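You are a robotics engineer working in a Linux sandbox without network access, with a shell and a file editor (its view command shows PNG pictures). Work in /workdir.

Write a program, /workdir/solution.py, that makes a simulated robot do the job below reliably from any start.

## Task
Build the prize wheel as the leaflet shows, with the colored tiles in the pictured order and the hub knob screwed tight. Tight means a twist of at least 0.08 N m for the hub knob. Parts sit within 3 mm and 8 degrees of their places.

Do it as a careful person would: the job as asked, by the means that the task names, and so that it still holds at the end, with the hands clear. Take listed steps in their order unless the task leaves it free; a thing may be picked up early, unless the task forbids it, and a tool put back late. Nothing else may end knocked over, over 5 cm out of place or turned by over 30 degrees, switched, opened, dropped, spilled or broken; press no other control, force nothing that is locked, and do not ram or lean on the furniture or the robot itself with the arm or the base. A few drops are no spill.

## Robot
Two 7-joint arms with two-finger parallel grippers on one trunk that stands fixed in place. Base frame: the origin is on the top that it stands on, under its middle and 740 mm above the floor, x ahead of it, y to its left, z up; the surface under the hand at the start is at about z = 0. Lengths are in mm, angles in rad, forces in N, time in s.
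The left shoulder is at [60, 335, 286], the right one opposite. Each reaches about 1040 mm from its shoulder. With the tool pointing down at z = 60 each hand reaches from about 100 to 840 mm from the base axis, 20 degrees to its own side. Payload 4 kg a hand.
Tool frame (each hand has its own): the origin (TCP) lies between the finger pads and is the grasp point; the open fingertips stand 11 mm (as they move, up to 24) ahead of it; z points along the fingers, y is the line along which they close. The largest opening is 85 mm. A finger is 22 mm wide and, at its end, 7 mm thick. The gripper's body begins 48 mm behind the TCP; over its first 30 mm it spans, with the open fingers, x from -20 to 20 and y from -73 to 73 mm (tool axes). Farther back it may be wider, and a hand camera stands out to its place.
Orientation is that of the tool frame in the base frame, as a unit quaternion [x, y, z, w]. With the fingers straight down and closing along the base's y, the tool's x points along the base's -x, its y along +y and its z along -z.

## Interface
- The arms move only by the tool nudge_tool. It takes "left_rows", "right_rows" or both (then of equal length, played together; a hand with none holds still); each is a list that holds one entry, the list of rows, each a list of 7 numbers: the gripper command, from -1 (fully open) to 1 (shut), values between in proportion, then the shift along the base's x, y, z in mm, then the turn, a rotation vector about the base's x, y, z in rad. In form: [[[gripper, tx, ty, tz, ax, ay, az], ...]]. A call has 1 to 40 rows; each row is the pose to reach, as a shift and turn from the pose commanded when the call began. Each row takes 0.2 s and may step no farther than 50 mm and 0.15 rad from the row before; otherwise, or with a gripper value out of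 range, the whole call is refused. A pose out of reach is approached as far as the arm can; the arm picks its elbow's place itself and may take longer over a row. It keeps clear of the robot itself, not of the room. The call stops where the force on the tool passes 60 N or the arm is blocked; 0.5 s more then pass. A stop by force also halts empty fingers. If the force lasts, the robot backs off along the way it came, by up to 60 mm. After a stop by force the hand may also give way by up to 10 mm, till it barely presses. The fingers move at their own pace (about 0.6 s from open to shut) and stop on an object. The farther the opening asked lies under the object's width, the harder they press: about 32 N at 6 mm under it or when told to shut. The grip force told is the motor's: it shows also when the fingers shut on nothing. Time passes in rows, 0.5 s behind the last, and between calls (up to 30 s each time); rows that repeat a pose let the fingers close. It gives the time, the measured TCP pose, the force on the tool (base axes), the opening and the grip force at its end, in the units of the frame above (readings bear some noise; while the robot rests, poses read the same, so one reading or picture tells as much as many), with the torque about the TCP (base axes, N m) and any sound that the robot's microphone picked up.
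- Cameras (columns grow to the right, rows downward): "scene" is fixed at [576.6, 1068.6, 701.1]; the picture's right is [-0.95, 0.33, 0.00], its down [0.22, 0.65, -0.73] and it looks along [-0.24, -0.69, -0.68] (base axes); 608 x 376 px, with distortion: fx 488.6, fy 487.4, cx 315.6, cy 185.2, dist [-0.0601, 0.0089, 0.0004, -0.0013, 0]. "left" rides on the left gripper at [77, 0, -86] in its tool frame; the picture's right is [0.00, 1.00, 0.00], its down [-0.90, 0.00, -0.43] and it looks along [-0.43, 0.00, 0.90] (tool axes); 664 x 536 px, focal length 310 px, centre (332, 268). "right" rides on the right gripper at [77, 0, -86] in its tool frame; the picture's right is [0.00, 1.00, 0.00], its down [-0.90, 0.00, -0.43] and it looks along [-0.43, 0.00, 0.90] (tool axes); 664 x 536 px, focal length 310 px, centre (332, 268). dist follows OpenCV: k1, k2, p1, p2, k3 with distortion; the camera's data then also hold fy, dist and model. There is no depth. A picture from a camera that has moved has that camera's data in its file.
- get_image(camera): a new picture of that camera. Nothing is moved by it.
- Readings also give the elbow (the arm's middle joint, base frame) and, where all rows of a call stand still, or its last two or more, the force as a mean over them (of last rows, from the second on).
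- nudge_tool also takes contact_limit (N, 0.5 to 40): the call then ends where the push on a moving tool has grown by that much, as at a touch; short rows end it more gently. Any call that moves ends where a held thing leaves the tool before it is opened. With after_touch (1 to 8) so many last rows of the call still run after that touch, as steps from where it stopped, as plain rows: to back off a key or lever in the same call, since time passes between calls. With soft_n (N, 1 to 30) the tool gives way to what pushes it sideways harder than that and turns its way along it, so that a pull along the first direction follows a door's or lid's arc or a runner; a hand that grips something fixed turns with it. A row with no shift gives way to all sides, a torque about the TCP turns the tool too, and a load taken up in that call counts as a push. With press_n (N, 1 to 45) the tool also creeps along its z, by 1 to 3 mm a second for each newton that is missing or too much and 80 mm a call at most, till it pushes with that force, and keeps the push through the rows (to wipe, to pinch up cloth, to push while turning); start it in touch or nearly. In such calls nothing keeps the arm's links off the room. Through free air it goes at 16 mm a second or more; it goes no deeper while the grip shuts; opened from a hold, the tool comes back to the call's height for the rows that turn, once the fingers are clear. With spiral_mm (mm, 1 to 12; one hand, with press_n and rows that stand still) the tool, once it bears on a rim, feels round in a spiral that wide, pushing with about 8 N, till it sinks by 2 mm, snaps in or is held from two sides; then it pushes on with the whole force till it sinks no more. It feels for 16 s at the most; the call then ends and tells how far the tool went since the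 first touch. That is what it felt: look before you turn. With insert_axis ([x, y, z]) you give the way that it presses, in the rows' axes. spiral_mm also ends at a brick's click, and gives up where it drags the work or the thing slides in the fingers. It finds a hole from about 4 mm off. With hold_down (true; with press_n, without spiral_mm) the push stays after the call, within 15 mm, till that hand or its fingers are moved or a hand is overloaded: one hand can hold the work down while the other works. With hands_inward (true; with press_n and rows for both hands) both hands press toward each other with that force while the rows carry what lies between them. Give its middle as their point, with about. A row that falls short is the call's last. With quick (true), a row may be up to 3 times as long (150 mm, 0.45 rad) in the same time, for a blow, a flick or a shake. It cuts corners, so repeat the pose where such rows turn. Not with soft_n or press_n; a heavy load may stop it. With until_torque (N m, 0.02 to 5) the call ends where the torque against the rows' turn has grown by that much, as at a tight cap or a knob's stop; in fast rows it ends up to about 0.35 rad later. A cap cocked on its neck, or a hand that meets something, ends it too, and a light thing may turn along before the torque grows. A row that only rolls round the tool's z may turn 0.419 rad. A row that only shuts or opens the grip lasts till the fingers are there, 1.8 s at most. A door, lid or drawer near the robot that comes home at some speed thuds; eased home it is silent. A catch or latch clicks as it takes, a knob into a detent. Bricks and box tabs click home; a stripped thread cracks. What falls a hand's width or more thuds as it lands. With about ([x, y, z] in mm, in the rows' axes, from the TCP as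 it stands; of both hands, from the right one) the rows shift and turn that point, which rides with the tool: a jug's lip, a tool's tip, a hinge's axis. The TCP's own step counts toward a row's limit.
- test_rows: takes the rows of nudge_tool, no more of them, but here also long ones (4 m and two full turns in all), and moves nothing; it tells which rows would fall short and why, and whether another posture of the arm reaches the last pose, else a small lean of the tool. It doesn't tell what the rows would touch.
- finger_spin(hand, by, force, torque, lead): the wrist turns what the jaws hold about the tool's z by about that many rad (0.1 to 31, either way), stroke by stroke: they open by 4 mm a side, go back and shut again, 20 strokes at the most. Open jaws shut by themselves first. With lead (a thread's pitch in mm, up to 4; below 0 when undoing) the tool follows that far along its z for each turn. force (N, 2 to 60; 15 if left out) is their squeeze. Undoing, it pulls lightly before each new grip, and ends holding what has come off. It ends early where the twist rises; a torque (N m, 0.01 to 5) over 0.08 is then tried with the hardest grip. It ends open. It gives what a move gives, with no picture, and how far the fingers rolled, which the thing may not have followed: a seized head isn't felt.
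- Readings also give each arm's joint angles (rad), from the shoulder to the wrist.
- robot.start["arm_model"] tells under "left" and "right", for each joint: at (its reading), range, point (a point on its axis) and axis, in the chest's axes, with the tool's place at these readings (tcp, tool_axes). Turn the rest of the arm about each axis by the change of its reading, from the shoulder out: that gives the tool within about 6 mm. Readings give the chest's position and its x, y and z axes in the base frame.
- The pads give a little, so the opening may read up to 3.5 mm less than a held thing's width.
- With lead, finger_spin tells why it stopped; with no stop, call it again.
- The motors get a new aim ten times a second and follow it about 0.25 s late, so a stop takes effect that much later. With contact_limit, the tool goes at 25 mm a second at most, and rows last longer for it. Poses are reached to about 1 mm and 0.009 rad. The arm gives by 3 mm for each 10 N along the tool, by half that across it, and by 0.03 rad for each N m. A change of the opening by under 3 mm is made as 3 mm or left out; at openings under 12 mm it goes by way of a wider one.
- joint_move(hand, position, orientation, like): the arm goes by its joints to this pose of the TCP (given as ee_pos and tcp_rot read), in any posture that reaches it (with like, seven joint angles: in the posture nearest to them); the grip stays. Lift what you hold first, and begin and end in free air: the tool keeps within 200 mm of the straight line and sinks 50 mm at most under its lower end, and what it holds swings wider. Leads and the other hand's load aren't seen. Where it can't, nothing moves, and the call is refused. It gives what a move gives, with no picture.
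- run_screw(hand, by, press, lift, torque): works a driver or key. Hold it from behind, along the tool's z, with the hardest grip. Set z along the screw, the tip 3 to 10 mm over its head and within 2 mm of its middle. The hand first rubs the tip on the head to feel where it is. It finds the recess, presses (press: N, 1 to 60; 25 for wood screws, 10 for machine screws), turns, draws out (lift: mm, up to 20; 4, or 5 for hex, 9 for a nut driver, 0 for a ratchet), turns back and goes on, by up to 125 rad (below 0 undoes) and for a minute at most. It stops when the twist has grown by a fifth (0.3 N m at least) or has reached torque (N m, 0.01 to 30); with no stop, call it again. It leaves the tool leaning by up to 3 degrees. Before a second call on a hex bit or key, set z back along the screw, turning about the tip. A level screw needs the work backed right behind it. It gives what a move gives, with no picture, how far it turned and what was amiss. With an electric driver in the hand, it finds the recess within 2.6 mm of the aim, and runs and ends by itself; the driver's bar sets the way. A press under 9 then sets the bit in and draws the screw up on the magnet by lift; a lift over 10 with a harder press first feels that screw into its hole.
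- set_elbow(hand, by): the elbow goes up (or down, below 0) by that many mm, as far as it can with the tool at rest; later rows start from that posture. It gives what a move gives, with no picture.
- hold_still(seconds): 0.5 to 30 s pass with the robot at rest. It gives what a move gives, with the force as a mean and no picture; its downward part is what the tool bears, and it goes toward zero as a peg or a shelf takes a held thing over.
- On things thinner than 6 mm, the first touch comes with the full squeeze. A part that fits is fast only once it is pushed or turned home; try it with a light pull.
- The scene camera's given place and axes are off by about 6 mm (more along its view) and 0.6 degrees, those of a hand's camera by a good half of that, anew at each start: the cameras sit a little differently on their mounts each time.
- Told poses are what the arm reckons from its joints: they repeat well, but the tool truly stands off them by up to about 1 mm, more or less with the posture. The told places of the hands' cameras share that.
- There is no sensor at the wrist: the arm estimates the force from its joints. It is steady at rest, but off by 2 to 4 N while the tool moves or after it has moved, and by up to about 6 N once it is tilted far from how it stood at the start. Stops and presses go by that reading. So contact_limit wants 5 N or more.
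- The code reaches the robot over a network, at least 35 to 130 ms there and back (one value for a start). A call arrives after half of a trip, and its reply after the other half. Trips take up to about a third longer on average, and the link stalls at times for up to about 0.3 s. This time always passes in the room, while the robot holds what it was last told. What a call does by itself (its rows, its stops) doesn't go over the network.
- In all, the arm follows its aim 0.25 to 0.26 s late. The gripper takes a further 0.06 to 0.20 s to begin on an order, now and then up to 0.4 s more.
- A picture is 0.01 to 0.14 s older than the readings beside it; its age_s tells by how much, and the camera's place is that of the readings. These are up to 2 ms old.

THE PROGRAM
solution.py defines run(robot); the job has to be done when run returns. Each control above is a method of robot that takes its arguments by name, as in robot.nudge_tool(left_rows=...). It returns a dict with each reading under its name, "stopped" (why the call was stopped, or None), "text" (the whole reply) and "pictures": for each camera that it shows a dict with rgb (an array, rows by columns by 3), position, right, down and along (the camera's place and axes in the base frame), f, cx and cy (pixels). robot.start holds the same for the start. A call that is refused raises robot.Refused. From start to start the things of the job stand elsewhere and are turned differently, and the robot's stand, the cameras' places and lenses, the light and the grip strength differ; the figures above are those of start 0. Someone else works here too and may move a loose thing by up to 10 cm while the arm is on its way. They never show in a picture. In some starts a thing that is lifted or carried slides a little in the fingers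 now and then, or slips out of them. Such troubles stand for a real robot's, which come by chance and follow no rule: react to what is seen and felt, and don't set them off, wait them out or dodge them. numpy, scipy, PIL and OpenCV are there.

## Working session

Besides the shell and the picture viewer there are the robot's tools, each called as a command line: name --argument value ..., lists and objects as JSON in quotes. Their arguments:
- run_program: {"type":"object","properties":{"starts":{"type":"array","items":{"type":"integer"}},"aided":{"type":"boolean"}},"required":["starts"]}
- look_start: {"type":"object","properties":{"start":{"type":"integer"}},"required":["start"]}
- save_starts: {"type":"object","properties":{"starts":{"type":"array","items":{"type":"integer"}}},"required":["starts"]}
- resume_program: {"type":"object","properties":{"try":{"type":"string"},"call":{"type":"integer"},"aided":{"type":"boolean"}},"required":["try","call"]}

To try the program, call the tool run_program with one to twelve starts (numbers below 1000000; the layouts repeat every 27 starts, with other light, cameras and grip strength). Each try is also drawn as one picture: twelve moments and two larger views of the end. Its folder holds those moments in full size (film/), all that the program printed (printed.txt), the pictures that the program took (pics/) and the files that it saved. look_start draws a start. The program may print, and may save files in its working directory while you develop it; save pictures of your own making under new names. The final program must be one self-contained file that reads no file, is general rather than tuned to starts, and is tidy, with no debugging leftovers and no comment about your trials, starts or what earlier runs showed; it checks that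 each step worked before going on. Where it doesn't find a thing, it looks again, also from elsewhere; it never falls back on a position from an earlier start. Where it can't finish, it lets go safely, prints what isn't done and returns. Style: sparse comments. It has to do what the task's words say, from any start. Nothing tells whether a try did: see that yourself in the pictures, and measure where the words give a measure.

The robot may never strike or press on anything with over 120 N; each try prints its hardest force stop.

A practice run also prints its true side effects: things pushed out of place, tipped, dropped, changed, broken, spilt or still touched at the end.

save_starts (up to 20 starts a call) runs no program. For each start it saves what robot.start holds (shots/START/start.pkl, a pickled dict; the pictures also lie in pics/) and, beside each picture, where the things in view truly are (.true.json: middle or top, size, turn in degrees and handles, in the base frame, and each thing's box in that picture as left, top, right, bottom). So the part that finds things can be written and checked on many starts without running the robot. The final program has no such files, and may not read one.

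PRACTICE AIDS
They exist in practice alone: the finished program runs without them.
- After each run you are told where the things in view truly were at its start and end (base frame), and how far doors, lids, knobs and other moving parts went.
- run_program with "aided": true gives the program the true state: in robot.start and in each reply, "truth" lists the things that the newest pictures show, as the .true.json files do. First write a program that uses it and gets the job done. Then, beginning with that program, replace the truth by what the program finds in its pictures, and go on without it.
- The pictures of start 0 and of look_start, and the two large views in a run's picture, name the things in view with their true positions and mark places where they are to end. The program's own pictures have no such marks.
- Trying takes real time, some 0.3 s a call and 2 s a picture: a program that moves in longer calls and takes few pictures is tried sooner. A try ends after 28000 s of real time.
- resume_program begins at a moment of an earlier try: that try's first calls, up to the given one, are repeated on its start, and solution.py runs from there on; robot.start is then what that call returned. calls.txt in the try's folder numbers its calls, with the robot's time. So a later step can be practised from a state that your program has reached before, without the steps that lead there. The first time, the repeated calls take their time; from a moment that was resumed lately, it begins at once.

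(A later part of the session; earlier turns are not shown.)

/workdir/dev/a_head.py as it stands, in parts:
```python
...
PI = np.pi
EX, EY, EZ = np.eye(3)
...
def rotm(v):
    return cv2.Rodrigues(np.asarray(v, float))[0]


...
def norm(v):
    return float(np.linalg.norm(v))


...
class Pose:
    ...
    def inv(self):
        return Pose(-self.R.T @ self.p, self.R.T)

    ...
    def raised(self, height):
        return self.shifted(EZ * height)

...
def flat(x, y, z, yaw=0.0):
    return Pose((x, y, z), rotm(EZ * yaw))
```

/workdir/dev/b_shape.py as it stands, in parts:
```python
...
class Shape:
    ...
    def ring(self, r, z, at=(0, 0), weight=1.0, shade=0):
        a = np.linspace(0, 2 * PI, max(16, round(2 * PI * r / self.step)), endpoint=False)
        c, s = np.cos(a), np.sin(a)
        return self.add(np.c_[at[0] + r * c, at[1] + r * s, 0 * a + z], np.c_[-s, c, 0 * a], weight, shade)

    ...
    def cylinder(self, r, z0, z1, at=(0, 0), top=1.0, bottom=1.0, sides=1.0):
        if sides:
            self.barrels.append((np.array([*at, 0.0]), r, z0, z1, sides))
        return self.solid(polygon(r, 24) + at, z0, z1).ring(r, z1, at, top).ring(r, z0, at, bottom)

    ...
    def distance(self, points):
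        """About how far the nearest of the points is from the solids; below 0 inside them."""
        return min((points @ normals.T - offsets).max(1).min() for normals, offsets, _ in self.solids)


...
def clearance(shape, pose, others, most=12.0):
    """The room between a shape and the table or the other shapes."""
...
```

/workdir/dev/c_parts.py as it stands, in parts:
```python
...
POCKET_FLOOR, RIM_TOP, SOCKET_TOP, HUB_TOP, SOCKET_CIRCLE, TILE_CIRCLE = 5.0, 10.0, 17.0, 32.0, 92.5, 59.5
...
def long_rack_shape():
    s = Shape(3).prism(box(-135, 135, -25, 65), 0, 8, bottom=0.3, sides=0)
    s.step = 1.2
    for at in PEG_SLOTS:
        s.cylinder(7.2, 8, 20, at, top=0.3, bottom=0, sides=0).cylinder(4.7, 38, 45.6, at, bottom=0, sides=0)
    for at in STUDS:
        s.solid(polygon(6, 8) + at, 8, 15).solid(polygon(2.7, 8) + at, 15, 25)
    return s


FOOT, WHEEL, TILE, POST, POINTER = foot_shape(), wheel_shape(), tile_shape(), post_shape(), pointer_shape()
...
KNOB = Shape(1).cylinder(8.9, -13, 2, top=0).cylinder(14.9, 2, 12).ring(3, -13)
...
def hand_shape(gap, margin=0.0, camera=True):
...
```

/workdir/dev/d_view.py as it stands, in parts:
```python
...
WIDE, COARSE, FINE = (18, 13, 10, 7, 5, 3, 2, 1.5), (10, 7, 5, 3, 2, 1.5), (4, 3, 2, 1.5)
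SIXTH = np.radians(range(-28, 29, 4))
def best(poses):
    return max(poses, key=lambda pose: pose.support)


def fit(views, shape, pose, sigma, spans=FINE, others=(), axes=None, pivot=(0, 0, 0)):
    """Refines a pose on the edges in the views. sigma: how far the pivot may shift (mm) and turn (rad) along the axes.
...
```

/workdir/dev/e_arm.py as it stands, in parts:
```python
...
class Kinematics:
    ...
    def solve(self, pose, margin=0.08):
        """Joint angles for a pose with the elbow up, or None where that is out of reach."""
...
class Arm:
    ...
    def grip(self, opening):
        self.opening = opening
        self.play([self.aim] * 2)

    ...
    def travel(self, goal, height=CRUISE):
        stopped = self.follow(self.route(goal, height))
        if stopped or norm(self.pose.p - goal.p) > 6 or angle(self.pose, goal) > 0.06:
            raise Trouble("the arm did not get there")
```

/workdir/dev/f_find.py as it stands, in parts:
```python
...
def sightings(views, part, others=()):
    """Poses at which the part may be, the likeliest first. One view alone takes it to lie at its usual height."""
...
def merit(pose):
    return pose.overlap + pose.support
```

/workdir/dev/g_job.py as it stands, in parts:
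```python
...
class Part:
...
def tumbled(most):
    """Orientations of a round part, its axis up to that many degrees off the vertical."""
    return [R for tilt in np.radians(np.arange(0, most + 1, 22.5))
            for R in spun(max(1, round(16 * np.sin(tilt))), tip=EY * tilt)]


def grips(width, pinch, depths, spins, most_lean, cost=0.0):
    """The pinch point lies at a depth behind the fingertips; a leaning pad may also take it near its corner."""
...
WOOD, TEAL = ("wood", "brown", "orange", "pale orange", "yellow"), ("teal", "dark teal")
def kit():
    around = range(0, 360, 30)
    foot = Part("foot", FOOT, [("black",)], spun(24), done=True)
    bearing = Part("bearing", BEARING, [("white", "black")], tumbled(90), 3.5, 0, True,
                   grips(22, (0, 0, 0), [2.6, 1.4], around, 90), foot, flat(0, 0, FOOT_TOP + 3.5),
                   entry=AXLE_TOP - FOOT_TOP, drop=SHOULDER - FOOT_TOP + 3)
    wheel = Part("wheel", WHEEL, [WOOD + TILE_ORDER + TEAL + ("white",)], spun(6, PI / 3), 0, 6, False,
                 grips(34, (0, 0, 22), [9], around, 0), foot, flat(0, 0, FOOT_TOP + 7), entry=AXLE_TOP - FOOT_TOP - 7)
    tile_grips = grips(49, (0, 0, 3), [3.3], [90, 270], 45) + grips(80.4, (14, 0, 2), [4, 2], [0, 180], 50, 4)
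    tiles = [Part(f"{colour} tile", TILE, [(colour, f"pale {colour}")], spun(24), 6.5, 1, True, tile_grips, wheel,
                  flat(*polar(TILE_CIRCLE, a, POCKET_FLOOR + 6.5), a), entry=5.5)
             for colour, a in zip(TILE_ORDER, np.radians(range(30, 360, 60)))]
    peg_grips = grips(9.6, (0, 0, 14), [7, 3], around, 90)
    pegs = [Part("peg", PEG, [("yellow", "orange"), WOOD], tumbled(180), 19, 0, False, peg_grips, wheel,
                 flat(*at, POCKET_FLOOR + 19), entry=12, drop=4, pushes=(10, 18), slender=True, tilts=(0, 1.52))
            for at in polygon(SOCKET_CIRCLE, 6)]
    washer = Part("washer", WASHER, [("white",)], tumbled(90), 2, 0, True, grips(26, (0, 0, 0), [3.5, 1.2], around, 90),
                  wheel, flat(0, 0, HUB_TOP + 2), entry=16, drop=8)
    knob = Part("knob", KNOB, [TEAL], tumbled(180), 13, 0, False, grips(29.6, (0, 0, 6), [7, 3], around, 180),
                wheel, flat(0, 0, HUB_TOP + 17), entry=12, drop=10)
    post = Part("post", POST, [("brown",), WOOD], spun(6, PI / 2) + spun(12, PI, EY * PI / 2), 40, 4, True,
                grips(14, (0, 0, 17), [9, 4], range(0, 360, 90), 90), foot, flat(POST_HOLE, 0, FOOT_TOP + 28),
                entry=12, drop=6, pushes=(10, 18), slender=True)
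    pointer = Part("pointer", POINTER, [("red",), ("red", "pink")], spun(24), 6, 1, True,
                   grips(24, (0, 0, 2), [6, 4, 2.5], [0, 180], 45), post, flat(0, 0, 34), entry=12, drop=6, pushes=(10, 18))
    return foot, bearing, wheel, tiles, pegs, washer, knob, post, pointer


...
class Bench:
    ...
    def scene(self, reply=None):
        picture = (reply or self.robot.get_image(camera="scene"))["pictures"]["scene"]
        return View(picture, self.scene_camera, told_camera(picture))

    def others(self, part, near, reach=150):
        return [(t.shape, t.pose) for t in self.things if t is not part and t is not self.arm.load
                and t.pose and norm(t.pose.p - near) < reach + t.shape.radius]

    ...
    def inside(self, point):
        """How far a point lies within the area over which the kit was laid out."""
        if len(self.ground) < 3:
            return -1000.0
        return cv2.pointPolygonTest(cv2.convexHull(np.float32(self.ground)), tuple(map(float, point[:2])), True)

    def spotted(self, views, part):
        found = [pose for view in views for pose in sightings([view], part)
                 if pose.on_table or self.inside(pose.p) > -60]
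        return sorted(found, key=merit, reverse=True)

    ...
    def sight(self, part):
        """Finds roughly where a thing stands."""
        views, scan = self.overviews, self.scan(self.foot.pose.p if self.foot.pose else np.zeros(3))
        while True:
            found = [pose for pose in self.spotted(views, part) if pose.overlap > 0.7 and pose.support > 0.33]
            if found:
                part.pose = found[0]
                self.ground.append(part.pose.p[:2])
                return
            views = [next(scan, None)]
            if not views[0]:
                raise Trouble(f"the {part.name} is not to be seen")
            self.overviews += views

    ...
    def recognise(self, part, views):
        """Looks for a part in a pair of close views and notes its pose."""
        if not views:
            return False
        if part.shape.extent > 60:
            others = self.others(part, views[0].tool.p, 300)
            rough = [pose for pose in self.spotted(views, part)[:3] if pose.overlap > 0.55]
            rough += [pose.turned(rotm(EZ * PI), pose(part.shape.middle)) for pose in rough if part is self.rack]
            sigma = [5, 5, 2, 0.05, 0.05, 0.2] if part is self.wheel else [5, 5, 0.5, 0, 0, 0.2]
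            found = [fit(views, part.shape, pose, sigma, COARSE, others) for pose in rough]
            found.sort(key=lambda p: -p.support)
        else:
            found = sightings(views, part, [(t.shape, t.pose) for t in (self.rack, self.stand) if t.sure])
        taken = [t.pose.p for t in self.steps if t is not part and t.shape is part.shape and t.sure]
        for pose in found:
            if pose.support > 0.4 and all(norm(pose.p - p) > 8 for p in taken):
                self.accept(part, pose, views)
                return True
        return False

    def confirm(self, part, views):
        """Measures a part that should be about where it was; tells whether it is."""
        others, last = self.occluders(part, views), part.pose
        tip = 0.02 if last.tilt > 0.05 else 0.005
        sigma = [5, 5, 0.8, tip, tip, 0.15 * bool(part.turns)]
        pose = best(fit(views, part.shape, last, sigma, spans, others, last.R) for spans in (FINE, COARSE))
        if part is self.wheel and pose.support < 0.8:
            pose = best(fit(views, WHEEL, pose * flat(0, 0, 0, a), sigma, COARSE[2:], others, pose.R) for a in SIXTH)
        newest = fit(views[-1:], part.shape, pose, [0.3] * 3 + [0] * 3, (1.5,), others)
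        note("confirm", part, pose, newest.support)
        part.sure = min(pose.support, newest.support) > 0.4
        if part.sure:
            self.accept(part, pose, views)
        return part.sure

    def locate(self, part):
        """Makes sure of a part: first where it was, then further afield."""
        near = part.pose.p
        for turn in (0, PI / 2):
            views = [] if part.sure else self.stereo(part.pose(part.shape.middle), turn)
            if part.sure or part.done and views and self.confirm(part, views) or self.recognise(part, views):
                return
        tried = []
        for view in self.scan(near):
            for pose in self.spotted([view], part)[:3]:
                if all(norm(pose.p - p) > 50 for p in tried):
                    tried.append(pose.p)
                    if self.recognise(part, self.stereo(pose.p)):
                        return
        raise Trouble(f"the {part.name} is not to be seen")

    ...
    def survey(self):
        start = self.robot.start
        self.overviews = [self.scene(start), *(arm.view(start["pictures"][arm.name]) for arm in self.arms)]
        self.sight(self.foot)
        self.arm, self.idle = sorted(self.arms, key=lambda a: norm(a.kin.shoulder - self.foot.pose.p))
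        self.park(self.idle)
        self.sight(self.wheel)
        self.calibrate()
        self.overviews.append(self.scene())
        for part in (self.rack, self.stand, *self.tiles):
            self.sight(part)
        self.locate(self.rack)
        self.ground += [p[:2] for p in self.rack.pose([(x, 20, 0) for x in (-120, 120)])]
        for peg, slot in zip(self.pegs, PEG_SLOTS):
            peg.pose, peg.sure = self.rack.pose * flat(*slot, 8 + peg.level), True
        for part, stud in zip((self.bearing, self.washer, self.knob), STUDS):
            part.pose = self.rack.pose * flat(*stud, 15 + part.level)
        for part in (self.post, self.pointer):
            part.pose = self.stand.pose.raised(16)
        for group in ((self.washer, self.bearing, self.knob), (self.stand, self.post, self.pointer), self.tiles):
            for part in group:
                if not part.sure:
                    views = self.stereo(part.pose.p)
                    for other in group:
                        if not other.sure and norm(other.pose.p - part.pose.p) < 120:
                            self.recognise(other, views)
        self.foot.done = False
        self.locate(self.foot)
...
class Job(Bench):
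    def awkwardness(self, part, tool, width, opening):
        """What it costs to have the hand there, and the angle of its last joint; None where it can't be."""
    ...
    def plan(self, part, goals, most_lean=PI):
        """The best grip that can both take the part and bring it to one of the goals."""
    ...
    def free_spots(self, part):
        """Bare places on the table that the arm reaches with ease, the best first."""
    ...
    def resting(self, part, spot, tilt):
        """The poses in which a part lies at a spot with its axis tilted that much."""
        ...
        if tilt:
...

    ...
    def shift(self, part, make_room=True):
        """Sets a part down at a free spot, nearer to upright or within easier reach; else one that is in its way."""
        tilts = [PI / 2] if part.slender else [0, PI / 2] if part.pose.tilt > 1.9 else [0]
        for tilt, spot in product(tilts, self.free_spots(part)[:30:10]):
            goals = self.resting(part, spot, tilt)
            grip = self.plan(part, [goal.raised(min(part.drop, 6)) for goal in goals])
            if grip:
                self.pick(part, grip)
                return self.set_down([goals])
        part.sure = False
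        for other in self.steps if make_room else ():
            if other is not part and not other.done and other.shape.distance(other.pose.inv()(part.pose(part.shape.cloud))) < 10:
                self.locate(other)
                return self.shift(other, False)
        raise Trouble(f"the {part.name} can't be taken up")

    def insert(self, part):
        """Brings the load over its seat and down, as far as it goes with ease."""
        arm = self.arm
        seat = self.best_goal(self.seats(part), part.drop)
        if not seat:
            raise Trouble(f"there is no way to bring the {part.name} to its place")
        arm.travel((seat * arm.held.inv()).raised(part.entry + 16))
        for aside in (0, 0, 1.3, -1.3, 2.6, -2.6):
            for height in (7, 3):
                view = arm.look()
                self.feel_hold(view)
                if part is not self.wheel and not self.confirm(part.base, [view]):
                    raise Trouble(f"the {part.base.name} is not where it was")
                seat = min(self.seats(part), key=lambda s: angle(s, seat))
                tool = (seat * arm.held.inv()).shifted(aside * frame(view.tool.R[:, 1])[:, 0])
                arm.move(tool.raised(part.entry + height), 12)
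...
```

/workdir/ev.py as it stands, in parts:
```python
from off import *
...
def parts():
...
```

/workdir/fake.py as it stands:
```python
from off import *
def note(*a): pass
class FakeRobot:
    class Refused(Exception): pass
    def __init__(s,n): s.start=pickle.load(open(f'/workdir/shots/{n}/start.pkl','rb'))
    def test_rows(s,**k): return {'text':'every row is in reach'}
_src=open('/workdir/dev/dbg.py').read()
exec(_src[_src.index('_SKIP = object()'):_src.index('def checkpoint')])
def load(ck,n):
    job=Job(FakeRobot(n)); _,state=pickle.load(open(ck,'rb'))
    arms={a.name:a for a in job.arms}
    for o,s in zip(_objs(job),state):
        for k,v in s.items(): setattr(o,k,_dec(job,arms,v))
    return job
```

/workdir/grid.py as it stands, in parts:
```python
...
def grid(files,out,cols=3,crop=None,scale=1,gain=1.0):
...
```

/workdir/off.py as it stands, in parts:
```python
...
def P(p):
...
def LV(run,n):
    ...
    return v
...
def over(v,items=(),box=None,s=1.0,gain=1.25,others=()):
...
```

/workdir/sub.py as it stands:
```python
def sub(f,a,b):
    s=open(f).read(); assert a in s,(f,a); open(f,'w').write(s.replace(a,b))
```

View /workdir/runs/030_start2/film.png

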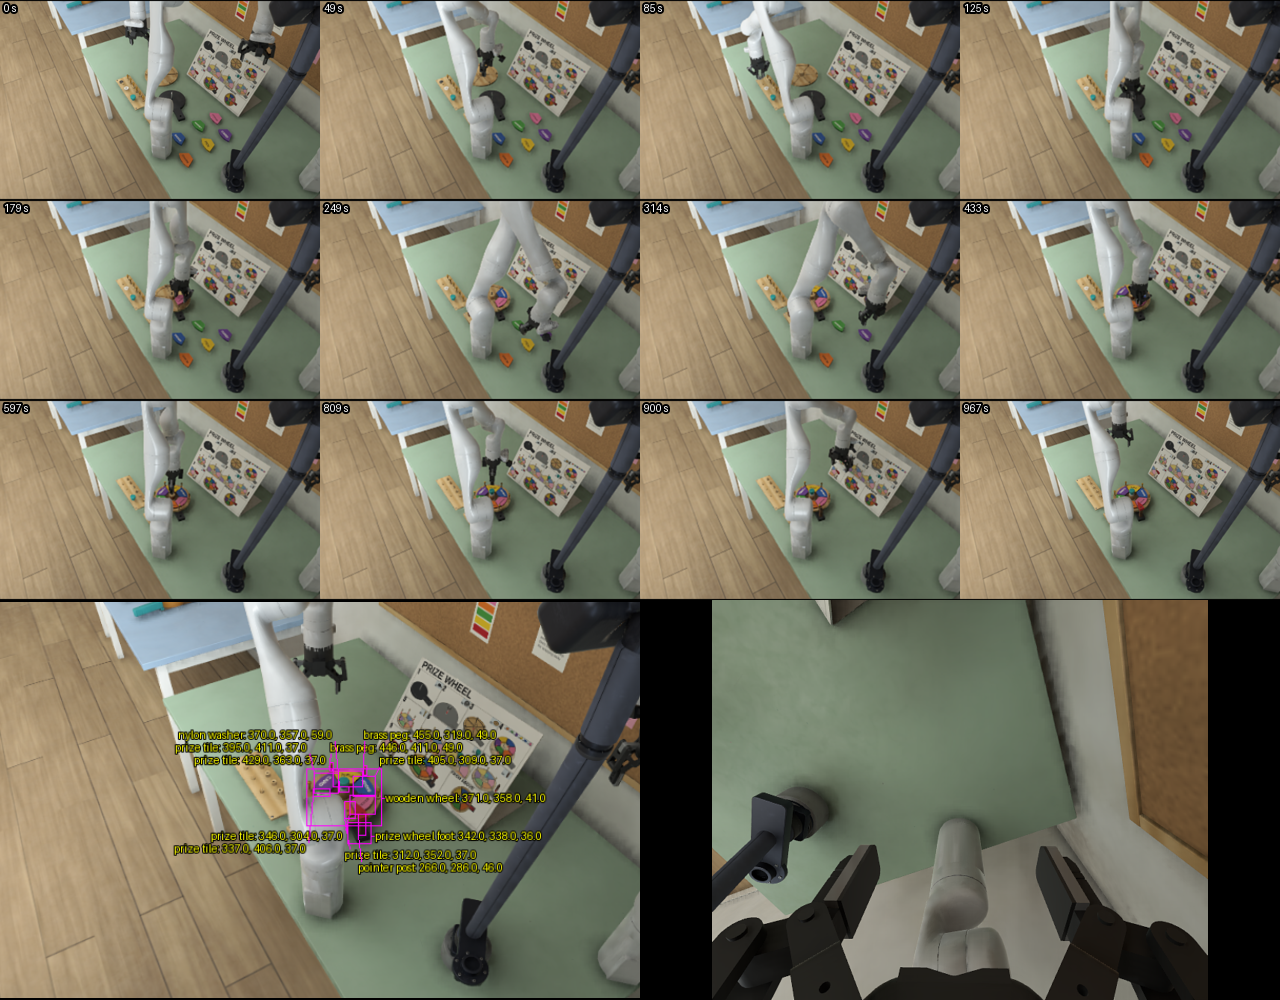

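```bash
cd /workdir; for s in 1 2 4 8 19; do stat -c '%y' runs/030_start$s/v001.pkl runs/030_start$s/log.txt | cut -c12-19 | tr '\n' ' '; echo; done; nproc; sed -n '/CHECKPOINT.*post/,$p' runs/030_start2/log.txt | cut -c1-170; echo; sed -n '/CHECKPOINT.*pointer/,$p' runs/030_start1/log.txt | cut -c1-170 | head -30
```

```text
11:53:25 12:29:02 
11:53:29 12:28:23 
11:53:09 12:29:46 
11:53:09 12:29:16 
11:53:20 12:19:45 
2
[809 v171] CHECKPOINT 539 post
[813 v173] recognise post False [536.29 414.67  16.  ] yaw 166.6 tilt 0.0
[818 v175] recognise post True [371.54 328.08  41.94] yaw 124.8 tilt 83.2
[818 v175] TROUBLE the post can't be taken up
[827 v177] recognise post False [371.54 328.08  41.94] yaw -79.7 tilt 83.2
[834 v179] recognise post False [371.54 328.08  41.94] yaw -79.7 tilt 83.2
[838 v181] recognise post True [601.23 294.52  15.12] yaw -52.3 tilt 82.5
[838 v181] plan post 13.35 [14.37  0.   22.23] yaw 180.0 tilt 110.0 14
[842 v182] confirm post [599.69 294.08  21.41] yaw -55.9 tilt 82.4 sup 0.37/130 0.40
[842 v182] TROUBLE the post is not where it was
[849 v184] recognise post False [601.23 294.52  15.12] yaw -52.3 tilt 82.5
[852 v186] recognise post False [601.23 294.52  15.12] yaw -52.3 tilt 82.5
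[858 v188] recognise post False [601.23 294.52  15.12] yaw -52.3 tilt 82.5
[862 v190] recognise post False [601.23 294.52  15.12] yaw -52.3 tilt 82.5
[865 v192] recognise post True [231.34 440.83  48.89] yaw -134.4 tilt 0.0
[865 v192] plan post 0.99 [-1.33  0.   32.23] yaw 180.0 tilt 175.0 14
[869 v193] confirm post [232.75 442.38  47.97] yaw -134.8 tilt 0.1 sup 0.82/215 0.81
[870 v194] confirm post [232.49 442.17  46.32] yaw -134.8 tilt 0.3 sup 0.81/432 0.81
[874 v195] taken post [232.44 442.22  46.3 ] yaw -134.9 tilt 0.3 sup 0.67/151 [-0.29 -0.01  0.1 ]
[878 v196] held post 0.73 0.83 [-0.31  0.    0.81] [ 0.03 -1.12 -0.67]
[878 v196] confirm foot [370.19 357.81  -0.75] yaw -145.2 tilt 0.1 sup 0.90/69 0.89
[879 v197] held post 0.73 0.78 [-0.3  -0.02  0.79] [ 0.08 -1.08 -0.71]
[879 v197] confirm foot [369.98 358.18  -0.61] yaw -145.0 tilt 0.0 sup 0.83/58 0.83
[883 v197] touch post [0.84 0.49 2.91] [1.0, 1.3, 1.3]
[884 v197] press post 10 [0.94 0.49 2.91] [0.2, 3.0, 10.6]
[886 v197] press post 18 [0.94 0.39 2.81] [1.1, 3.3, 16.9]
[886 v198] held post 0.70 0.73 [-0.19 -0.13  0.87] [ 0.06 -0.81 -0.88]
[886 v198] in post True [-1.15  0.05  2.79] yaw 0.1 tilt 0.1
[892 v200] confirm foot [370.46 358.22  -0.57] yaw -145.1 tilt 0.0 sup 0.81/97 0.78
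[892 v200] inspect post 0.91 0.81 [-0.59 -0.2  -0.36] 0.55
[892 v200] CHECKPOINT 631 pointer
[892 v200] plan pointer 0.99 [-1.57  0.   19.92] yaw 180.0 tilt 175.0 24
[895 v201] confirm pointer [592.48 268.74  33.63] yaw -118.6 tilt 0.0 sup 0.28/228 0.27
[895 v201] TROUBLE the pointer is not where it was
[902 v203] recognise pointer False [592.46 267.63  33.85] yaw -117.9 tilt 0.0
[905 v205] recognise pointer False [592.46 267.63  33.85] yaw -117.9 tilt 0.0
[908 v207] recognise pointer False [592.46 267.63  33.85] yaw -117.9 tilt 0.0
[917 v210] recognise pointer True [169.88 381.39  21.22] yaw -142.7 tilt 0.0
[917 v210] plan pointer 5.37 [-7.6  0.  18.3] yaw 180.0 tilt 155.0 24
[920 v211] confirm pointer [169.35 380.96  20.46] yaw -142.0 tilt 0.1 sup 0.80/223 0.80
[921 v212] confirm pointer [170.39 381.87  21.98] yaw -142.5 tilt 0.3 sup 0.89/506 0.90
[925 v213] taken pointer [170.55 381.95  21.93] yaw -142.4 tilt 0.0 sup 0.86/228 [ 1.35 -0.    1.69]
[928 v214] held pointer 0.88 0.91 [-0.03 -0.06 -0.02] [ 0.33 -0.16  0.15]
[928 v214] confirm post [266.62 286.    45.61] yaw -146.0 tilt 0.2 sup 0.96/93 0.96
[930 v215] held pointer 0.88 0.89 [-0.03 -0.06 -0.01] [ 0.3  -0.22  0.15]
[930 v215] confirm post [266.46 285.97  45.97] yaw -146.1 tilt 0.1 sup 0.98/76 0.98
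[934 v215] touch pointer [ 0.26 -0.23  0.14] [0.8, 0.2, 0.6]
[936 v215] press pointer 10 [ 0.46 -0.23  0.04] [0.6, 0.2, 9.7]
[936 v216] held pointer 0.86 0.85 [-0.03 -0.06  0.04] [ 0.17 -0.55  0.1 ]
[936 v216] in pointer True [-0.4  0.2 -0.1] yaw 0.2 tilt 0.1
[942 v218] confirm post [266.08 285.69  45.89] yaw -146.9 tilt 0.0 sup 0.82/123 0.85
[942 v218] inspect pointer 0.89 0.87 [0.77 0.28 0.57] 4.21
[945 v220] confirm wheel [370.63 357.46  24.69] yaw -141.8 tilt 0.1 sup 0.86/1013 0.85
[945 v220] plan peg 0.02 [ 0.    0.   31.29] yaw -0.0 tilt 180.0 9.60
[947 v221] confirm peg [443.59 414.6   49.08] yaw 38.2 tilt 0.1 sup 0.97/90 0.97
[948 v222] confirm peg [443.26 414.77  48.99] yaw 38.2 tilt 0.0 sup 0.85/186 0.93
[952 v223] taken peg [443.1  414.78  49.03] yaw 38.2 tilt 0.1 sup 0.82/61 [ 0.26 -0.07 -0.32]
[959 v225] confirm wheel [370.57 357.64  24.54] yaw -144.9 tilt 0.1 sup 0.85/1062 0.87
[963 v227] confirm wheel [370.65 357.77  24.69] yaw -144.9 tilt 0.2 sup 0.84/1083 0.80
[963 v227] inspect pink tile 1.00 0.74 [ 0.46  0.21 -0.3 ] 0.43
[963 v227] inspect blue tile 0.83 0.79 [-0.14  0.43 -0.06] 0.18
[963 v227] inspect yellow tile 1.00 0.96 [-0.31 -0.13 -0.29] 0.11
[963 v227] inspect purple tile 0.98 0.83 [-0.47 -0.59 -0.17] 0.76
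[963 v227] inspect green tile 0.86 0.79 [ 0.24 -0.25 -0.16] 0.72
[963 v227] inspect orange tile 0.99 0.75 [ 0.67  0.12 -0.22] 0.45
[963 v227] inspect peg 0.94 0.61 [-0.03 -0.01  0.71] 0.24
[963 v227] inspect peg 0.93 0.63 [0.11 0.31 0.63] 0.36
[963 v227] inspect peg 0.80 0.71 [ 0.06 -0.25  0.24] 0.11
[963 v227] inspect peg 0.75 0.71 [-0.07 -0.56 -0.24] 0.26
[963 v227] inspect peg 0.67 0.67 [ 0.82 -0.66  0.93] 0.19
[963 v227] inspect peg 0.87 0.75 [ 0.31 -0.06  0.78] 0.18
[963 v227] inspect knob 0.69 0.94 [-0.34  0.14  0.26] 0.11
[963 v227] inspect post 0.85 0.40 [-0.59  0.02  1.2 ] 0.66
[963 v227] inspect pointer 0.82 0.92 [ 0.51  0.38 -1.89] 1.43

[782 v165] CHECKPOINT 516 pointer
[782 v165] plan pointer 0.05 [ 0.    0.   19.98] yaw 180.0 tilt 180.0 24
[784 v166] confirm pointer [ 453.53 -108.53   21.37] yaw 139.6 tilt 0.1 sup 0.98/241 0.97
[785 v167] confirm pointer [ 453.5  -108.35   21.02] yaw 139.7 tilt 0.1 sup 0.94/446 0.96
[789 v168] taken pointer [ 453.33 -108.08   21.11] yaw 139.7 tilt 0.1 sup 0.83/174 [-0.24 -0.3   0.41]
[792 v169] held pointer 0.75 0.88 [-0.1   0.12  0.1 ] [-0.02 -2.46 -0.36]
[792 v169] confirm post [ 312.79 -225.7    44.71] yaw 134.5 tilt 0.2 sup 0.00/7 0
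[792 v169] TROUBLE the post is not where it was
[796 v171] confirm post [ 315.61 -226.99   44.77] yaw 135.5 tilt 0.2 sup 0.82/426 0.85
[797 v172] held pointer 0.79 0.87 [-0.11  0.1   0.1 ] [ 0.01 -2.49 -0.29]
[797 v172] confirm post [ 313.58 -226.5    44.77] yaw 134.9 tilt 0.1 sup 0.00/9 0
[797 v172] TROUBLE the post is not where it was
[801 v173] held pointer 0.75 0.80 [-0.19  0.14  0.16] [ 0.08 -2.04 -0.02]
[812 v175] confirm post [ 315.33 -227.21   45.22] yaw 135.7 tilt 0.2 sup 0.95/497 0.97
[816 v177] recognise pointer True [337.9  -15.94   6.16] yaw 179.8 tilt 0.0
[816 v177] plan pointer 0.08 [ 0.    0.   19.98] yaw 180.0 tilt 180.0 24
[818 v178] confirm pointer [337.65 -15.92   5.98] yaw 179.3 tilt 0.2 sup 0.97/264 0.96
[820 v179] confirm pointer [337.39 -16.03   5.49] yaw 179.5 tilt 0.3 sup 0.90/491 0.88
[823 v180] taken pointer [337.4  -15.67   5.48] yaw 179.8 tilt 0.2 sup 0.77/193 [ 0.32 -0.16 -0.01]
[827 v181] held pointer 0.80 0.89 [-0.14  0.04  0.39] [ 0.06 -2.22 -0.25]
[827 v181] confirm post [ 312.84 -226.39   45.24] yaw 136.6 tilt 0.1 sup 0.00/9 0
[827 v181] TROUBLE the post is not where it was
[831 v183] confirm post [ 315.32 -226.79   44.85] yaw 135.3 tilt 0.1 sup 0.81/424 0.85
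[833 v184] held pointer 0.79 0.87 [-0.14  0.06  0.39] [ 0.05 -2.23 -0.26]
[833 v184] confirm post [ 314.33 -226.55   44.85] yaw 135.0 tilt 0.0 sup 0.00/9 0
[833 v184] TROUBLE the post is not where it was
[837 v185] held pointer 0.85 0.84 [-0.12  0.03  0.21] [ 0.07 -0.83  0.01]
[847 v187] confirm post [ 315.17 -227.07   44.93] yaw 135.4 tilt 0.2 sup 0.95/461 0.96
[851 v189] recognise pointer True [337.69 -15.57   5.81] yaw 179.6 tilt 0.0
[851 v189] plan pointer 0.37 [ 0.    0.   19.98] yaw 180.0 tilt 180.0 24
```

```bash
cd /workdir; sed -n '1,/CHECKPOINT/p' runs/030_start2/log.txt | cut -c1-150; grep -h "recognise.*True" runs/030_start*/log.txt | wc -l; cat > t2.py <<'E'
from ev import *
ims=[]
for n in (9,10,181,182):
    v=LV('030_start2',n); print(P(v.tool))
    ims+=[over(v,s=0.5)]
ims+=[cv2.resize(cv2.imread(f),(332,268)) for f in sorted(glob.glob('runs/030_start2/pics/*scene.png'))[:2]]
grid(ims,'v/a.png',3)
E
python3 t2.py
```

```text
[20 v3] recognise wheel True [561.06 468.81   1.85] yaw 47.2 tilt 0.0
[20 v3] calibrated [ 74.48  -3.25 -83.57] yaw 90.2 tilt 25.3 sup 0.95/0
[20 v3] confirm wheel [565.02 470.01  -0.5 ] yaw 47.0 tilt 0.1 sup 0.96/2371 0.97
[40 v5] recognise rack True [399.56 576.38  -1.02] yaw 44.9 tilt 0.0
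[45 v7] recognise washer True [391.45 627.37  16.32] yaw 44.9 tilt 0.0
[45 v7] recognise bearing True [438.49 676.92  10.83] yaw 44.9 tilt 0.0
[45 v7] recognise knob True [326.21 562.88  19.57] yaw 44.9 tilt 0.0
[50 v9] recognise stand False [536.29 414.67  -0.  ] yaw 166.6 tilt 0.0 sup 0.59/231 iou 0.73
[50 v9] recognise post False [536.29 414.67  16.  ] yaw 166.6 tilt 0.0
[50 v9] recognise pointer False [536.29 414.67  16.  ] yaw 166.6 tilt 0.0
[54 v11] recognise stand False [536.29 414.67  -0.  ] yaw 166.6 tilt 0.0 sup 0.59/231 iou 0.73
[54 v11] recognise post False [536.29 414.67  16.  ] yaw 166.6 tilt 0.0
[54 v11] recognise pointer True [592.46 267.63  33.85] yaw -117.9 tilt 0.0
[60 v13] recognise pink tile True [307.68 109.61   6.27] yaw 127.4 tilt 0.0
[60 v13] recognise purple tile True [215.85  50.73   6.48] yaw 134.4 tilt 0.0
[60 v13] recognise green tile True [239.74 185.44   6.25] yaw 141.0 tilt 0.0
[64 v15] recognise blue tile True [139.63 265.92   6.19] yaw 138.2 tilt 0.0
[64 v15] recognise orange tile True [ 36.52 208.83   6.27] yaw 133.2 tilt 0.0
[68 v17] recognise yellow tile True [138.65 125.18   6.23] yaw 126.9 tilt 0.0
[72 v19] recognise foot True [370.14 357.78  -0.72] yaw -149.4 tilt 0.0
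[72 v19] CHECKPOINT 56 bearing
120
[599.01 388.77 134.55] yaw -98.5 tilt 179.9
[599.   395.58 135.39] yaw -98.5 tilt 179.8
[503.18 375.82 134.95] yaw 99.4 tilt 179.8
[614.51 310.06 129.29] yaw 67.3 tilt 160.0
```

View /workdir/v/a.png

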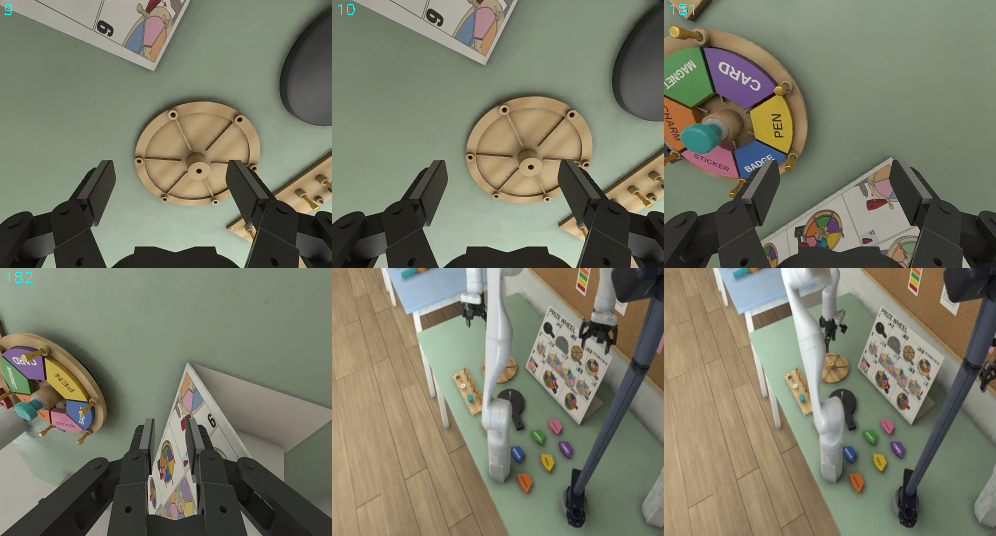

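```bash
cd /workdir; grep -B3 -A6 "TROUBLE the green" runs/030_start1/log.txt | cut -c1-150; grep -B3 -A5 "TROUBLE the yellow" runs/030_start2/log.txt | cut -c1-150; grep "foot" runs/030_start4/log.txt | head -4 | cut -c1-150;  sed -n '/CHECKPOINT.*knob/,/CHECKPOINT.*post/p' runs/030_start8/log.txt | cut -c1-170; cat > t2.py <<'E'
from ev import *
PT=parts()
for ns,nm in [((174,175),'post'),((180,181),'post'),((10,11),'pointer'),((191,192),'post')]:
    vs=[LV('030_start2',n) for n in ns]
    print(nm,[(P(p),p.on_table) for p in sightings(vs,PT[nm])[:2]])
E
python3 t2.py
```

```text
[306 v73] plan green tile 3.96 [ 0.    0.   20.92] yaw 90.0 tilt 180.0 49
[311 v74] confirm green tile [ 306.59 -117.04    5.75] yaw 80.0 tilt 0.1 sup 0.95/174 0.95
[312 v75] confirm green tile [ 306.65 -117.04    5.55] yaw 80.0 tilt 0.1 sup 0.47/349 0.00
[312 v75] TROUBLE the green tile is not where it was
[317 v77] recognise green tile True [ 255.11 -176.22    6.  ] yaw 82.9 tilt 0.0
[317 v77] plan green tile 5.10 [-0.   -1.56 20.85] yaw -90.0 tilt 175.0 49
[324 v78] confirm green tile [ 254.97 -176.33    5.54] yaw 82.8 tilt 0.0 sup 1.00/176 1.00
[325 v79] confirm green tile [ 254.85 -176.53    5.67] yaw 82.8 tilt 0.1 sup 0.89/354 0.81
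[329 v80] taken green tile [ 255.06 -176.21    5.69] yaw 82.7 tilt 0.3 sup 0.75/146 [ 0.27 -0.15  0.35]
[333 v81] held green tile 0.78 0.77 [ 0.1  -0.11  0.02] [-0.17 -0.38 -0.35]
[246 v59] plan yellow tile 9.04 [-0.   -0.67 21.74] yaw 90.0 tilt 165.0 49
[249 v60] confirm yellow tile [139.04 125.35   5.44] yaw 126.7 tilt 0.1 sup 0.99/176 0.99
[250 v61] confirm yellow tile [139.15 125.45   5.12] yaw 126.7 tilt 0.1 sup 0.51/351 0.02
[250 v61] TROUBLE the yellow tile is not where it was
[257 v63] recognise yellow tile True [131.18 207.55   6.33] yaw 120.9 tilt 0.0
[257 v63] plan yellow tile 10.37 [ 9.38  0.   11.91] yaw 180.0 tilt 155.0 80.40
[259 v64] confirm yellow tile [130.98 209.35   4.34] yaw 120.7 tilt 0.1 sup 0.80/183 0.78
[260 v65] confirm yellow tile [130.69 208.56   5.61] yaw 121.2 tilt 0.5 sup 0.64/388 0.72
[264 v66] taken yellow tile [130.32 209.25   5.86] yaw 121.0 tilt 0.3 sup 0.71/214 [-0.63  0.04  0.63]
[94 v18] recognise foot True [395.89 291.6   -0.25] yaw -120.2 tilt 0.0
[108 v22] confirm foot [396.22 291.36  -0.31] yaw -120.1 tilt 0.1 sup 0.85/391 0.85
[110 v23] confirm foot [395.91 291.49  -0.43] yaw -120.2 tilt 0.1 sup 0.85/376 0.85
[122 v26] confirm foot [395.94 291.43  -0.14] yaw -120.2 tilt 0.1 sup 0.90/769 0.88
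[629 v156] CHECKPOINT 506 knob
[629 v156] plan knob 9.11 [ 5.43  9.4  19.74] yaw 60.0 tilt 160.0 29.60
[640 v157] confirm knob [252.71 604.44  12.77] yaw 37.9 tilt 67.8 sup 0.77/119 0.78
[642 v158] confirm knob [252.87 604.16  11.31] yaw 37.8 tilt 68.0 sup 0.68/288 0.78
[645 v159] taken knob [252.55 604.02  11.43] yaw 38.1 tilt 68.2 sup 0.78/144 [ 0.17 -0.08  0.85]
[651 v160] held knob 0.78 0.78 [-0.02  0.03  0.03] [-0.02 -0.3   0.01]
[662 v162] recognise knob True [500.41 517.77  12.67] yaw 120.2 tilt 0.0
[662 v162] plan knob 0.08 [ 0.    0.   22.62] yaw 30.0 tilt 180.0 29.60
[664 v163] confirm knob [500.24 517.71  11.88] yaw 120.2 tilt 0.0 sup 0.90/143 0.90
[665 v164] confirm knob [500.58 517.65  11.66] yaw 120.2 tilt 0.0 sup 0.82/300 0.79
[669 v165] taken knob [500.78 517.22  11.76] yaw 120.3 tilt 0.3 sup 0.59/123 [ 0.27 -0.04 -0.02]
[673 v166] held knob 0.64 0.67 [-0.4   0.03  0.25] [ 0.06 -0.41 -0.01]
[673 v166] confirm wheel [390.77 357.97  24.77] yaw -120.8 tilt 0.3 sup 0.84/514 0.84
[674 v167] held knob 0.58 0.61 [-0.44  0.05  0.19] [ 0.07 -0.66 -0.  ]
[674 v167] confirm wheel [390.66 357.79  24.76] yaw -120.8 tilt 0.3 sup 0.83/502 0.83
[678 v167] touch knob [-0.52  0.15  5.44] [-2.1, 1.1, 1.3]
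[680 v167] press knob 7 [-0.52  0.15  5.44] [-4.5, 1.6, 6.4]
[680 v168] held knob 0.65 0.72 [-0.34 -0.01 -0.02] [-0.    0.97 -0.  ]
[680 v168] in knob True [0.18 0.32 5.45] yaw 0.1 tilt 0.0
[746 v168]     left finger_spin {'hand': 'left', 'by': 20.0, 'force': 15, 'torque': 0.12, 'lead': 1.0} F [-1.8, -1.0, -1.4] gap 42.50 ['fingers rolled: 17.977', 'strokes:
[818 v168]     left finger_spin {'hand': 'left', 'by': 20.0, 'force': 15, 'torque': 0.12, 'lead': 1.0} F [-1.8, 0.4, -1.5] gap 43.90 ['fingers rolled: 16.232', 'strokes: 
[853 v168]     left finger_spin {'hand': 'left', 'by': 20.0, 'force': 15, 'torque': 0.12, 'lead': 1.0} F [-2.3, 0.9, -1.1] gap 43.60 ['fingers rolled: 3.368', 'strokes: 4
[857 v170] confirm wheel [391.01 358.47  24.82] yaw -120.9 tilt 0.0 sup 0.82/1030 0.84
[857 v170] inspect knob 0.65 0.94 [-0.56 -0.04 -0.06] 0.08
[857 v170] CHECKPOINT 555 post
post [('[371.54 328.08  41.94] yaw 100.3 tilt 83.2 sup 0.45/194 iou 0.43', np.False_), ('[593.95 275.     4.2 ] yaw -89.9 tilt 94.5 sup 0.27/476 iou 0.40', np.False_)]
post [('[601.23 294.52  15.12] yaw 127.7 tilt 82.5 sup 0.41/434 iou 0.51', np.False_), ('[516.8  153.35   5.74] yaw -34.2 tilt 90.7 sup 0.36/338 iou 0.41', np.False_)]
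pointer [('[592.46 267.63  33.85] yaw -117.9 tilt 0.0 sup 0.42/278 iou 0.44', np.False_)]
post [('[231.34 440.83  48.89] yaw 45.6 tilt 0.0 sup 0.67/224 iou 0.42', np.False_), ('[381.66 334.08  39.41] yaw 85.2 tilt 0.0 sup 0.18/473 iou 0.49', np.False_)]
```

```bash
cd /workdir; python3 - <<'E'
from sub import sub
g='dev/g_job.py'
sub(g,'''            rough = [pose for pose in self.spotted(views, part)[:3] if pose.overlap > 0.55]
            rough += [pose.turned(rotm(EZ * PI), pose(part.shape.middle)) for pose in rough if part is self.rack]
            sigma = [5, 5, 2, 0.05, 0.05, 0.2] if part is self.wheel else [5, 5, 0.5, 0, 0, 0.2]
            found = [fit(views, part.shape, pose, sigma, COARSE, others) for pose in rough]
            found.sort(key=lambda p: -p.support)
        else:
            found = sightings(views, part, [(t.shape, t.pose) for t in (self.rack, self.stand) if t.sure])
        taken = [t.pose.p for t in self.steps if t is not part and t.shape is part.shape and t.sure]
        for pose in found:
            if pose.support > 0.4 and all(norm(pose.p - p) > 8 for p in taken):
''','''            rough = [pose for pose in self.spotted(views, part)[:3] if pose.overlap > 0.55]
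            rough += [pose.turned(rotm(EZ * PI), pose(part.shape.middle)) for pose in rough if part is self.rack]
            rough += [pose * flat(0, 0, 0, a) for pose in rough for a in (-0.1, 0.1) if part is self.foot]
            sigma = [5, 5, 2, 0.05, 0.05, 0.2] if part is self.wheel else [5, 5, 0.5, 0, 0, 0.2]
            found = [fit(views, part.shape, pose, sigma, COARSE, others) for pose in rough]
            found.sort(key=lambda p: -p.support)
        else:
            found = sightings(views, part, [(t.shape, t.pose) for t in (self.rack, self.stand) if t.sure])
            found = [pose for pose in found if merit(pose) > 1.15 and self.plausible(pose)]
        taken = [t.pose.p for t in self.steps if t is not part and t.shape is part.shape and t.sure]
        for pose in found:
            if pose.support > 0.4 and all(norm(pose.p - p) > 8 for p in taken):
''')
sub(g,'''    def spotted(self, views, part):
        found = [pose for view in views for pose in sightings([view], part)
                 if pose.on_table or self.inside(pose.p) > -60]
''','''    def plausible(self, pose):
        """Tells a thing from its drawing on the leaflet."""
        return pose.on_table or self.inside(pose.p) > -60

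    def spotted(self, views, part):
        found = [pose for view in views for pose in sightings([view], part) if self.plausible(pose)]
''')
sub(g,'''            found = [pose for pose in self.spotted(views, part) if pose.overlap > 0.7 and pose.support > 0.33]
            if found:
                part.pose = found[0]
                self.ground.append(part.pose.p[:2])
                return
''','''            for pose in self.spotted(views, part):
                free = all(shape.distance(at.inv()([pose.p])) > 5 for shape, at in self.others(part, pose.p))
                if free and pose.overlap > 0.7 and pose.support > 0.33:
                    part.pose = pose
                    self.ground.append(pose.p[:2])
                    return
''')
sub(g,'''        for part in (self.rack, self.stand, *self.tiles):
            self.sight(part)
        self.locate(self.rack)
''','''        for tile in self.tiles:
            self.sight(tile)
        for part in (self.rack, self.stand):
            self.sight(part)
            self.locate(part)
            self.ground[-1] = part.pose.p[:2]
''')
sub(g,'(self.stand, self.post, self.pointer), self.tiles):','(self.post, self.pointer), self.tiles):')
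sub(g,'''        if part is self.wheel and pose.support < 0.8:
            pose = best(fit(views, WHEEL, pose * flat(0, 0, 0, a), sigma, COARSE[2:], others, pose.R) for a in SIXTH)
''','''        if pose.count < 25:  # too little of it shows to tell
            return part.sure
        if part in (self.wheel, self.foot) and pose.support < 0.7:
            start = pose if part is self.wheel else last
            turned = (fit(views, part.shape, start * flat(0, 0, 0, a), sigma, COARSE[2:], others, last.R) for a in SIXTH)
            pose = best([pose, *(p for p in turned if p.count > pose.count / 2)])
''')
sub(g,'''        part.sure = min(pose.support, newest.support) > 0.4
''','''        part.sure = pose.support > 0.4 and (newest.support > 0.4 or newest.count < 25)
''')
sub(g,'''        near = part.pose.p
        for turn in (0, PI / 2):''','''        guide = self.wheel if part is self.foot else part.base
        if part.done and not part.sure and guide.done and part is not self.wheel:
            guide.sure = False
            self.locate(guide)
        near = part.pose.p
        for turn in (0, PI / 2):''')
sub(g,'''        arm.travel((seat * arm.held.inv()).raised(part.entry + 16))
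''','''        sidestep = Pose((0, 22 * (part is self.pointer), 0))  # it would hide the post
        arm.travel((seat * arm.held.inv()).raised(part.entry + 16) * sidestep)
''')
sub(g,'''    knob = Part("knob", KNOB, [TEAL], tumbled(180), 13, 0, False, grips(29.6, (0, 0, 6), [7, 3], around, 180),
                wheel, flat(0, 0, HUB_TOP + 17), entry=12, drop=10)''','''    knob_grips = grips(29.6, (0, 0, 6), [7, 3], around, 180)
    knob_grips += [grip for grip in grips(17.8, (0, 0, -9.5), [6, 3], around, 180)
                   if grip.tool(hand_shape(18).cloud)[:, 2].max() < -0.5]
    knob = Part("knob", KNOB, [TEAL], tumbled(180), 13, 0, False, knob_grips, wheel,
                flat(0, 0, HUB_TOP + 17), entry=12, drop=10)''')
E
ls runs/030_start4/ck* runs/030_start19/ck* | tr '\n' ' '; cat > t2.py <<'E'
from fake import *
import time
t=time.time(); kit(); print('kit',time.time()-t)
for s in (4,19):
  ck=max(glob.glob(f'runs/030_start{s}/ck*'),key=lambda f:int(f.split('ck')[1][:-4]))
  job=load(ck,s); part=job.knob; print(ck,P(part.pose))
  for tilt in (0,PI/2):
    for spot in job.free_spots(part)[:30:10]:
        t=time.time()
        goals=job.resting(part,spot,tilt)
        g=job.plan(part,[goal.raised(6) for goal in goals])
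        print(tilt,spot,g and (g.cost,P(g.tool),g.width,P(part.pose*g.tool)),f'{time.time()-t:.1f}s')
E
python3 t2.py
```

```text
runs/030_start19/ck103.pkl runs/030_start19/ck127.pkl runs/030_start19/ck173.pkl runs/030_start19/ck198.pkl runs/030_start19/ck223.pkl runs/030_start19/ck247.pkl runs/030_start19/ck271.pkl runs/030_start19/ck296.pkl runs/030_start19/ck320.pkl runs/030_start19/ck344.pkl runs/030_start19/ck368.pkl runs/030_start19/ck392.pkl runs/030_start19/ck416.pkl runs/030_start19/ck440.pkl runs/030_start19/ck464.pkl runs/030_start19/ck60.pkl runs/030_start4/ck102.pkl runs/030_start4/ck126.pkl runs/030_start4/ck150.pkl runs/030_start4/ck197.pkl runs/030_start4/ck223.pkl runs/030_start4/ck247.pkl runs/030_start4/ck295.pkl runs/030_start4/ck318.pkl runs/030_start4/ck342.pkl runs/030_start4/ck366.pkl runs/030_start4/ck390.pkl runs/030_start4/ck414.pkl runs/030_start4/ck438.pkl runs/030_start4/ck462.pkl runs/030_start4/ck57.pkl kit 0.3277895450592041
runs/030_start4/ck462.pkl [393.14 599.67  21.3 ] yaw -165.4 tilt 180.0
0 [495.16 508.43   0.  ] None 12.2s
0 [495.16 468.43   0.  ] None 11.4s
0 [495.16 448.43   0.  ] None 12.0s
1.5707963267948966 [495.16 508.43   0.  ] None 12.0s
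1.5707963267948966 [495.16 468.43   0.  ] None 12.3s
1.5707963267948966 [495.16 448.43   0.  ] None 13.5s
runs/030_start19/ck464.pkl [ 628.78 -204.24   17.61] yaw -47.5 tilt 153.3
0 [ 575.18 -425.13    0.  ] None 11.2s
0 [ 595.18 -485.13    0.  ] None 12.4s
0 [355.18  -5.13   0.  ] None 12.3s
1.5707963267948966 [ 575.18 -425.13    0.  ] (20.166666666666664, '[  7.62  13.2  -20.9 ] yaw -120.0 tilt 70.0', 17.8, '[ 631.98 -211.3    42.3 ] yaw 57.0 tilt 132.5') 3.8s
1.5707963267948966 [ 595.18 -485.13    0.  ] (20.166666666666664, '[  7.62  13.2  -20.9 ] yaw -120.0 tilt 70.0', 17.8, '[ 631.98 -211.3    42.3 ] yaw 57.0 tilt 132.5') 3.5s
1.5707963267948966 [355.18  -5.13   0.  ] (20.166666666666664, '[  7.62  13.2  -20.9 ] yaw -120.0 tilt 70.0', 17.8, '[ 631.98 -211.3    42.3 ] yaw 57.0 tilt 132.5') 3.3s
```

```bash
cd /workdir; python3 - <<'E'
from sub import sub
g='dev/g_job.py'
sub('dev/c_parts.py','.cylinder(4.7, 38, 45.6, at, bottom=0, sides=0)','.ring(4.7, 44.7, at)')
sub(g,'''        tilts = [PI / 2] if part.slender else [0, PI / 2] if part.pose.tilt > 1.9 else [0]
        for tilt, spot in product(tilts, self.free_spots(part)[:30:10]):
            goals = self.resting(part, spot, tilt)
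''','''        for spot in self.free_spots(part)[:30:10]:
            goals = self.resting(part, spot, PI / 2 * (part.slender or part.pose.tilt > 1.9))
''')
E
sed -i 's/for tilt in (0,PI\/2)/for tilt in (PI\/2,)/; s/for s in (4,19)/for s in (4,)/' t2.py; python3 t2.py
```

```text
kit 0.35975170135498047
runs/030_start4/ck462.pkl [393.14 599.67  21.3 ] yaw -165.4 tilt 180.0
1.5707963267948966 [495.16 508.43   0.  ] None 12.2s
1.5707963267948966 [495.16 468.43   0.  ] None 12.8s
1.5707963267948966 [495.16 448.43   0.  ] None 11.4s
```

```bash
cd /workdir; cat > t2.py <<'E'
from fake import *
job=load('runs/030_start4/ck462.pkl',4); part=job.knob; arm=job.arm
print(P(job.washer.pose),P(job.rack.pose), job.rack.pose.inv()(part.pose.p), job.rack.pose.inv()(job.washer.pose.p))
for g in part.grips:
    tool=part.pose*g.tool; lean=np.degrees(PI-tool.tilt)
    if g.width<20 and round(lean) in (30,40,45) :
        oth=job.others(part,tool.p,300)
        r=[(t.name,round(clearance(hand_shape(29),tool.raised(2),[(t.shape,t.pose)]),1),round(clearance(hand_shape(18),tool,[(t.shape,t.pose)]),1)) for t in (job.rack,job.washer,job.wheel)]
        a=job.awkwardness(part,tool,g.width,g.opening)
        if min(x[1] for x in r)>-1: print(f'{g.cost:.1f} lean {lean:.0f} yaw {np.degrees(tool.yaw):.0f}',r,a and round(a[0],1), round(job.inside(tool.p-300*tool.axis)), arm.kin.solve(tool) is not None)
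print(len([g for g in part.grips if g.width<20]), sorted({round(np.degrees(PI-g.tool.tilt)) for g in part.grips if g.width<20}))
E
python3 t2.py | head -50
```

```text
[401.75 618.03  25.82] yaw -2.0 tilt 88.2 [399.57 575.88  -0.41] yaw 45.0 tilt 0.0 [12.28 21.37 21.71] [31.35 28.25 26.23]
25.8 lean 45 yaw 105 [('rack', -0.0, 0.8), ('washer', -0.3, -1.3), ('wheel', 12.0, 12.0)] None -194 True
24.8 lean 40 yaw 45 [('rack', -0.9, 1.6), ('washer', 3.4, 2.0), ('wheel', 12.0, 12.0)] None 0 False
24.0 lean 45 yaw 45 [('rack', -0.4, -0.4), ('washer', 4.0, 2.5), ('wheel', 12.0, 12.0)] None 0 False
25.8 lean 45 yaw -75 [('rack', -0.0, 0.8), ('washer', -0.3, -1.3), ('wheel', 12.0, 12.0)] None -194 True
24.0 lean 45 yaw -135 [('rack', -0.4, -0.9), ('washer', 4.0, 2.5), ('wheel', 12.0, 12.0)] None 0 False
24.8 lean 40 yaw -135 [('rack', -0.9, 1.6), ('washer', 3.4, 2.0), ('wheel', 12.0, 12.0)] None 0 False
1224 [110, 115, 120, 125, 130, 135, 140, 145, 150, 155, 160, 165, 170, 175, 180]
```

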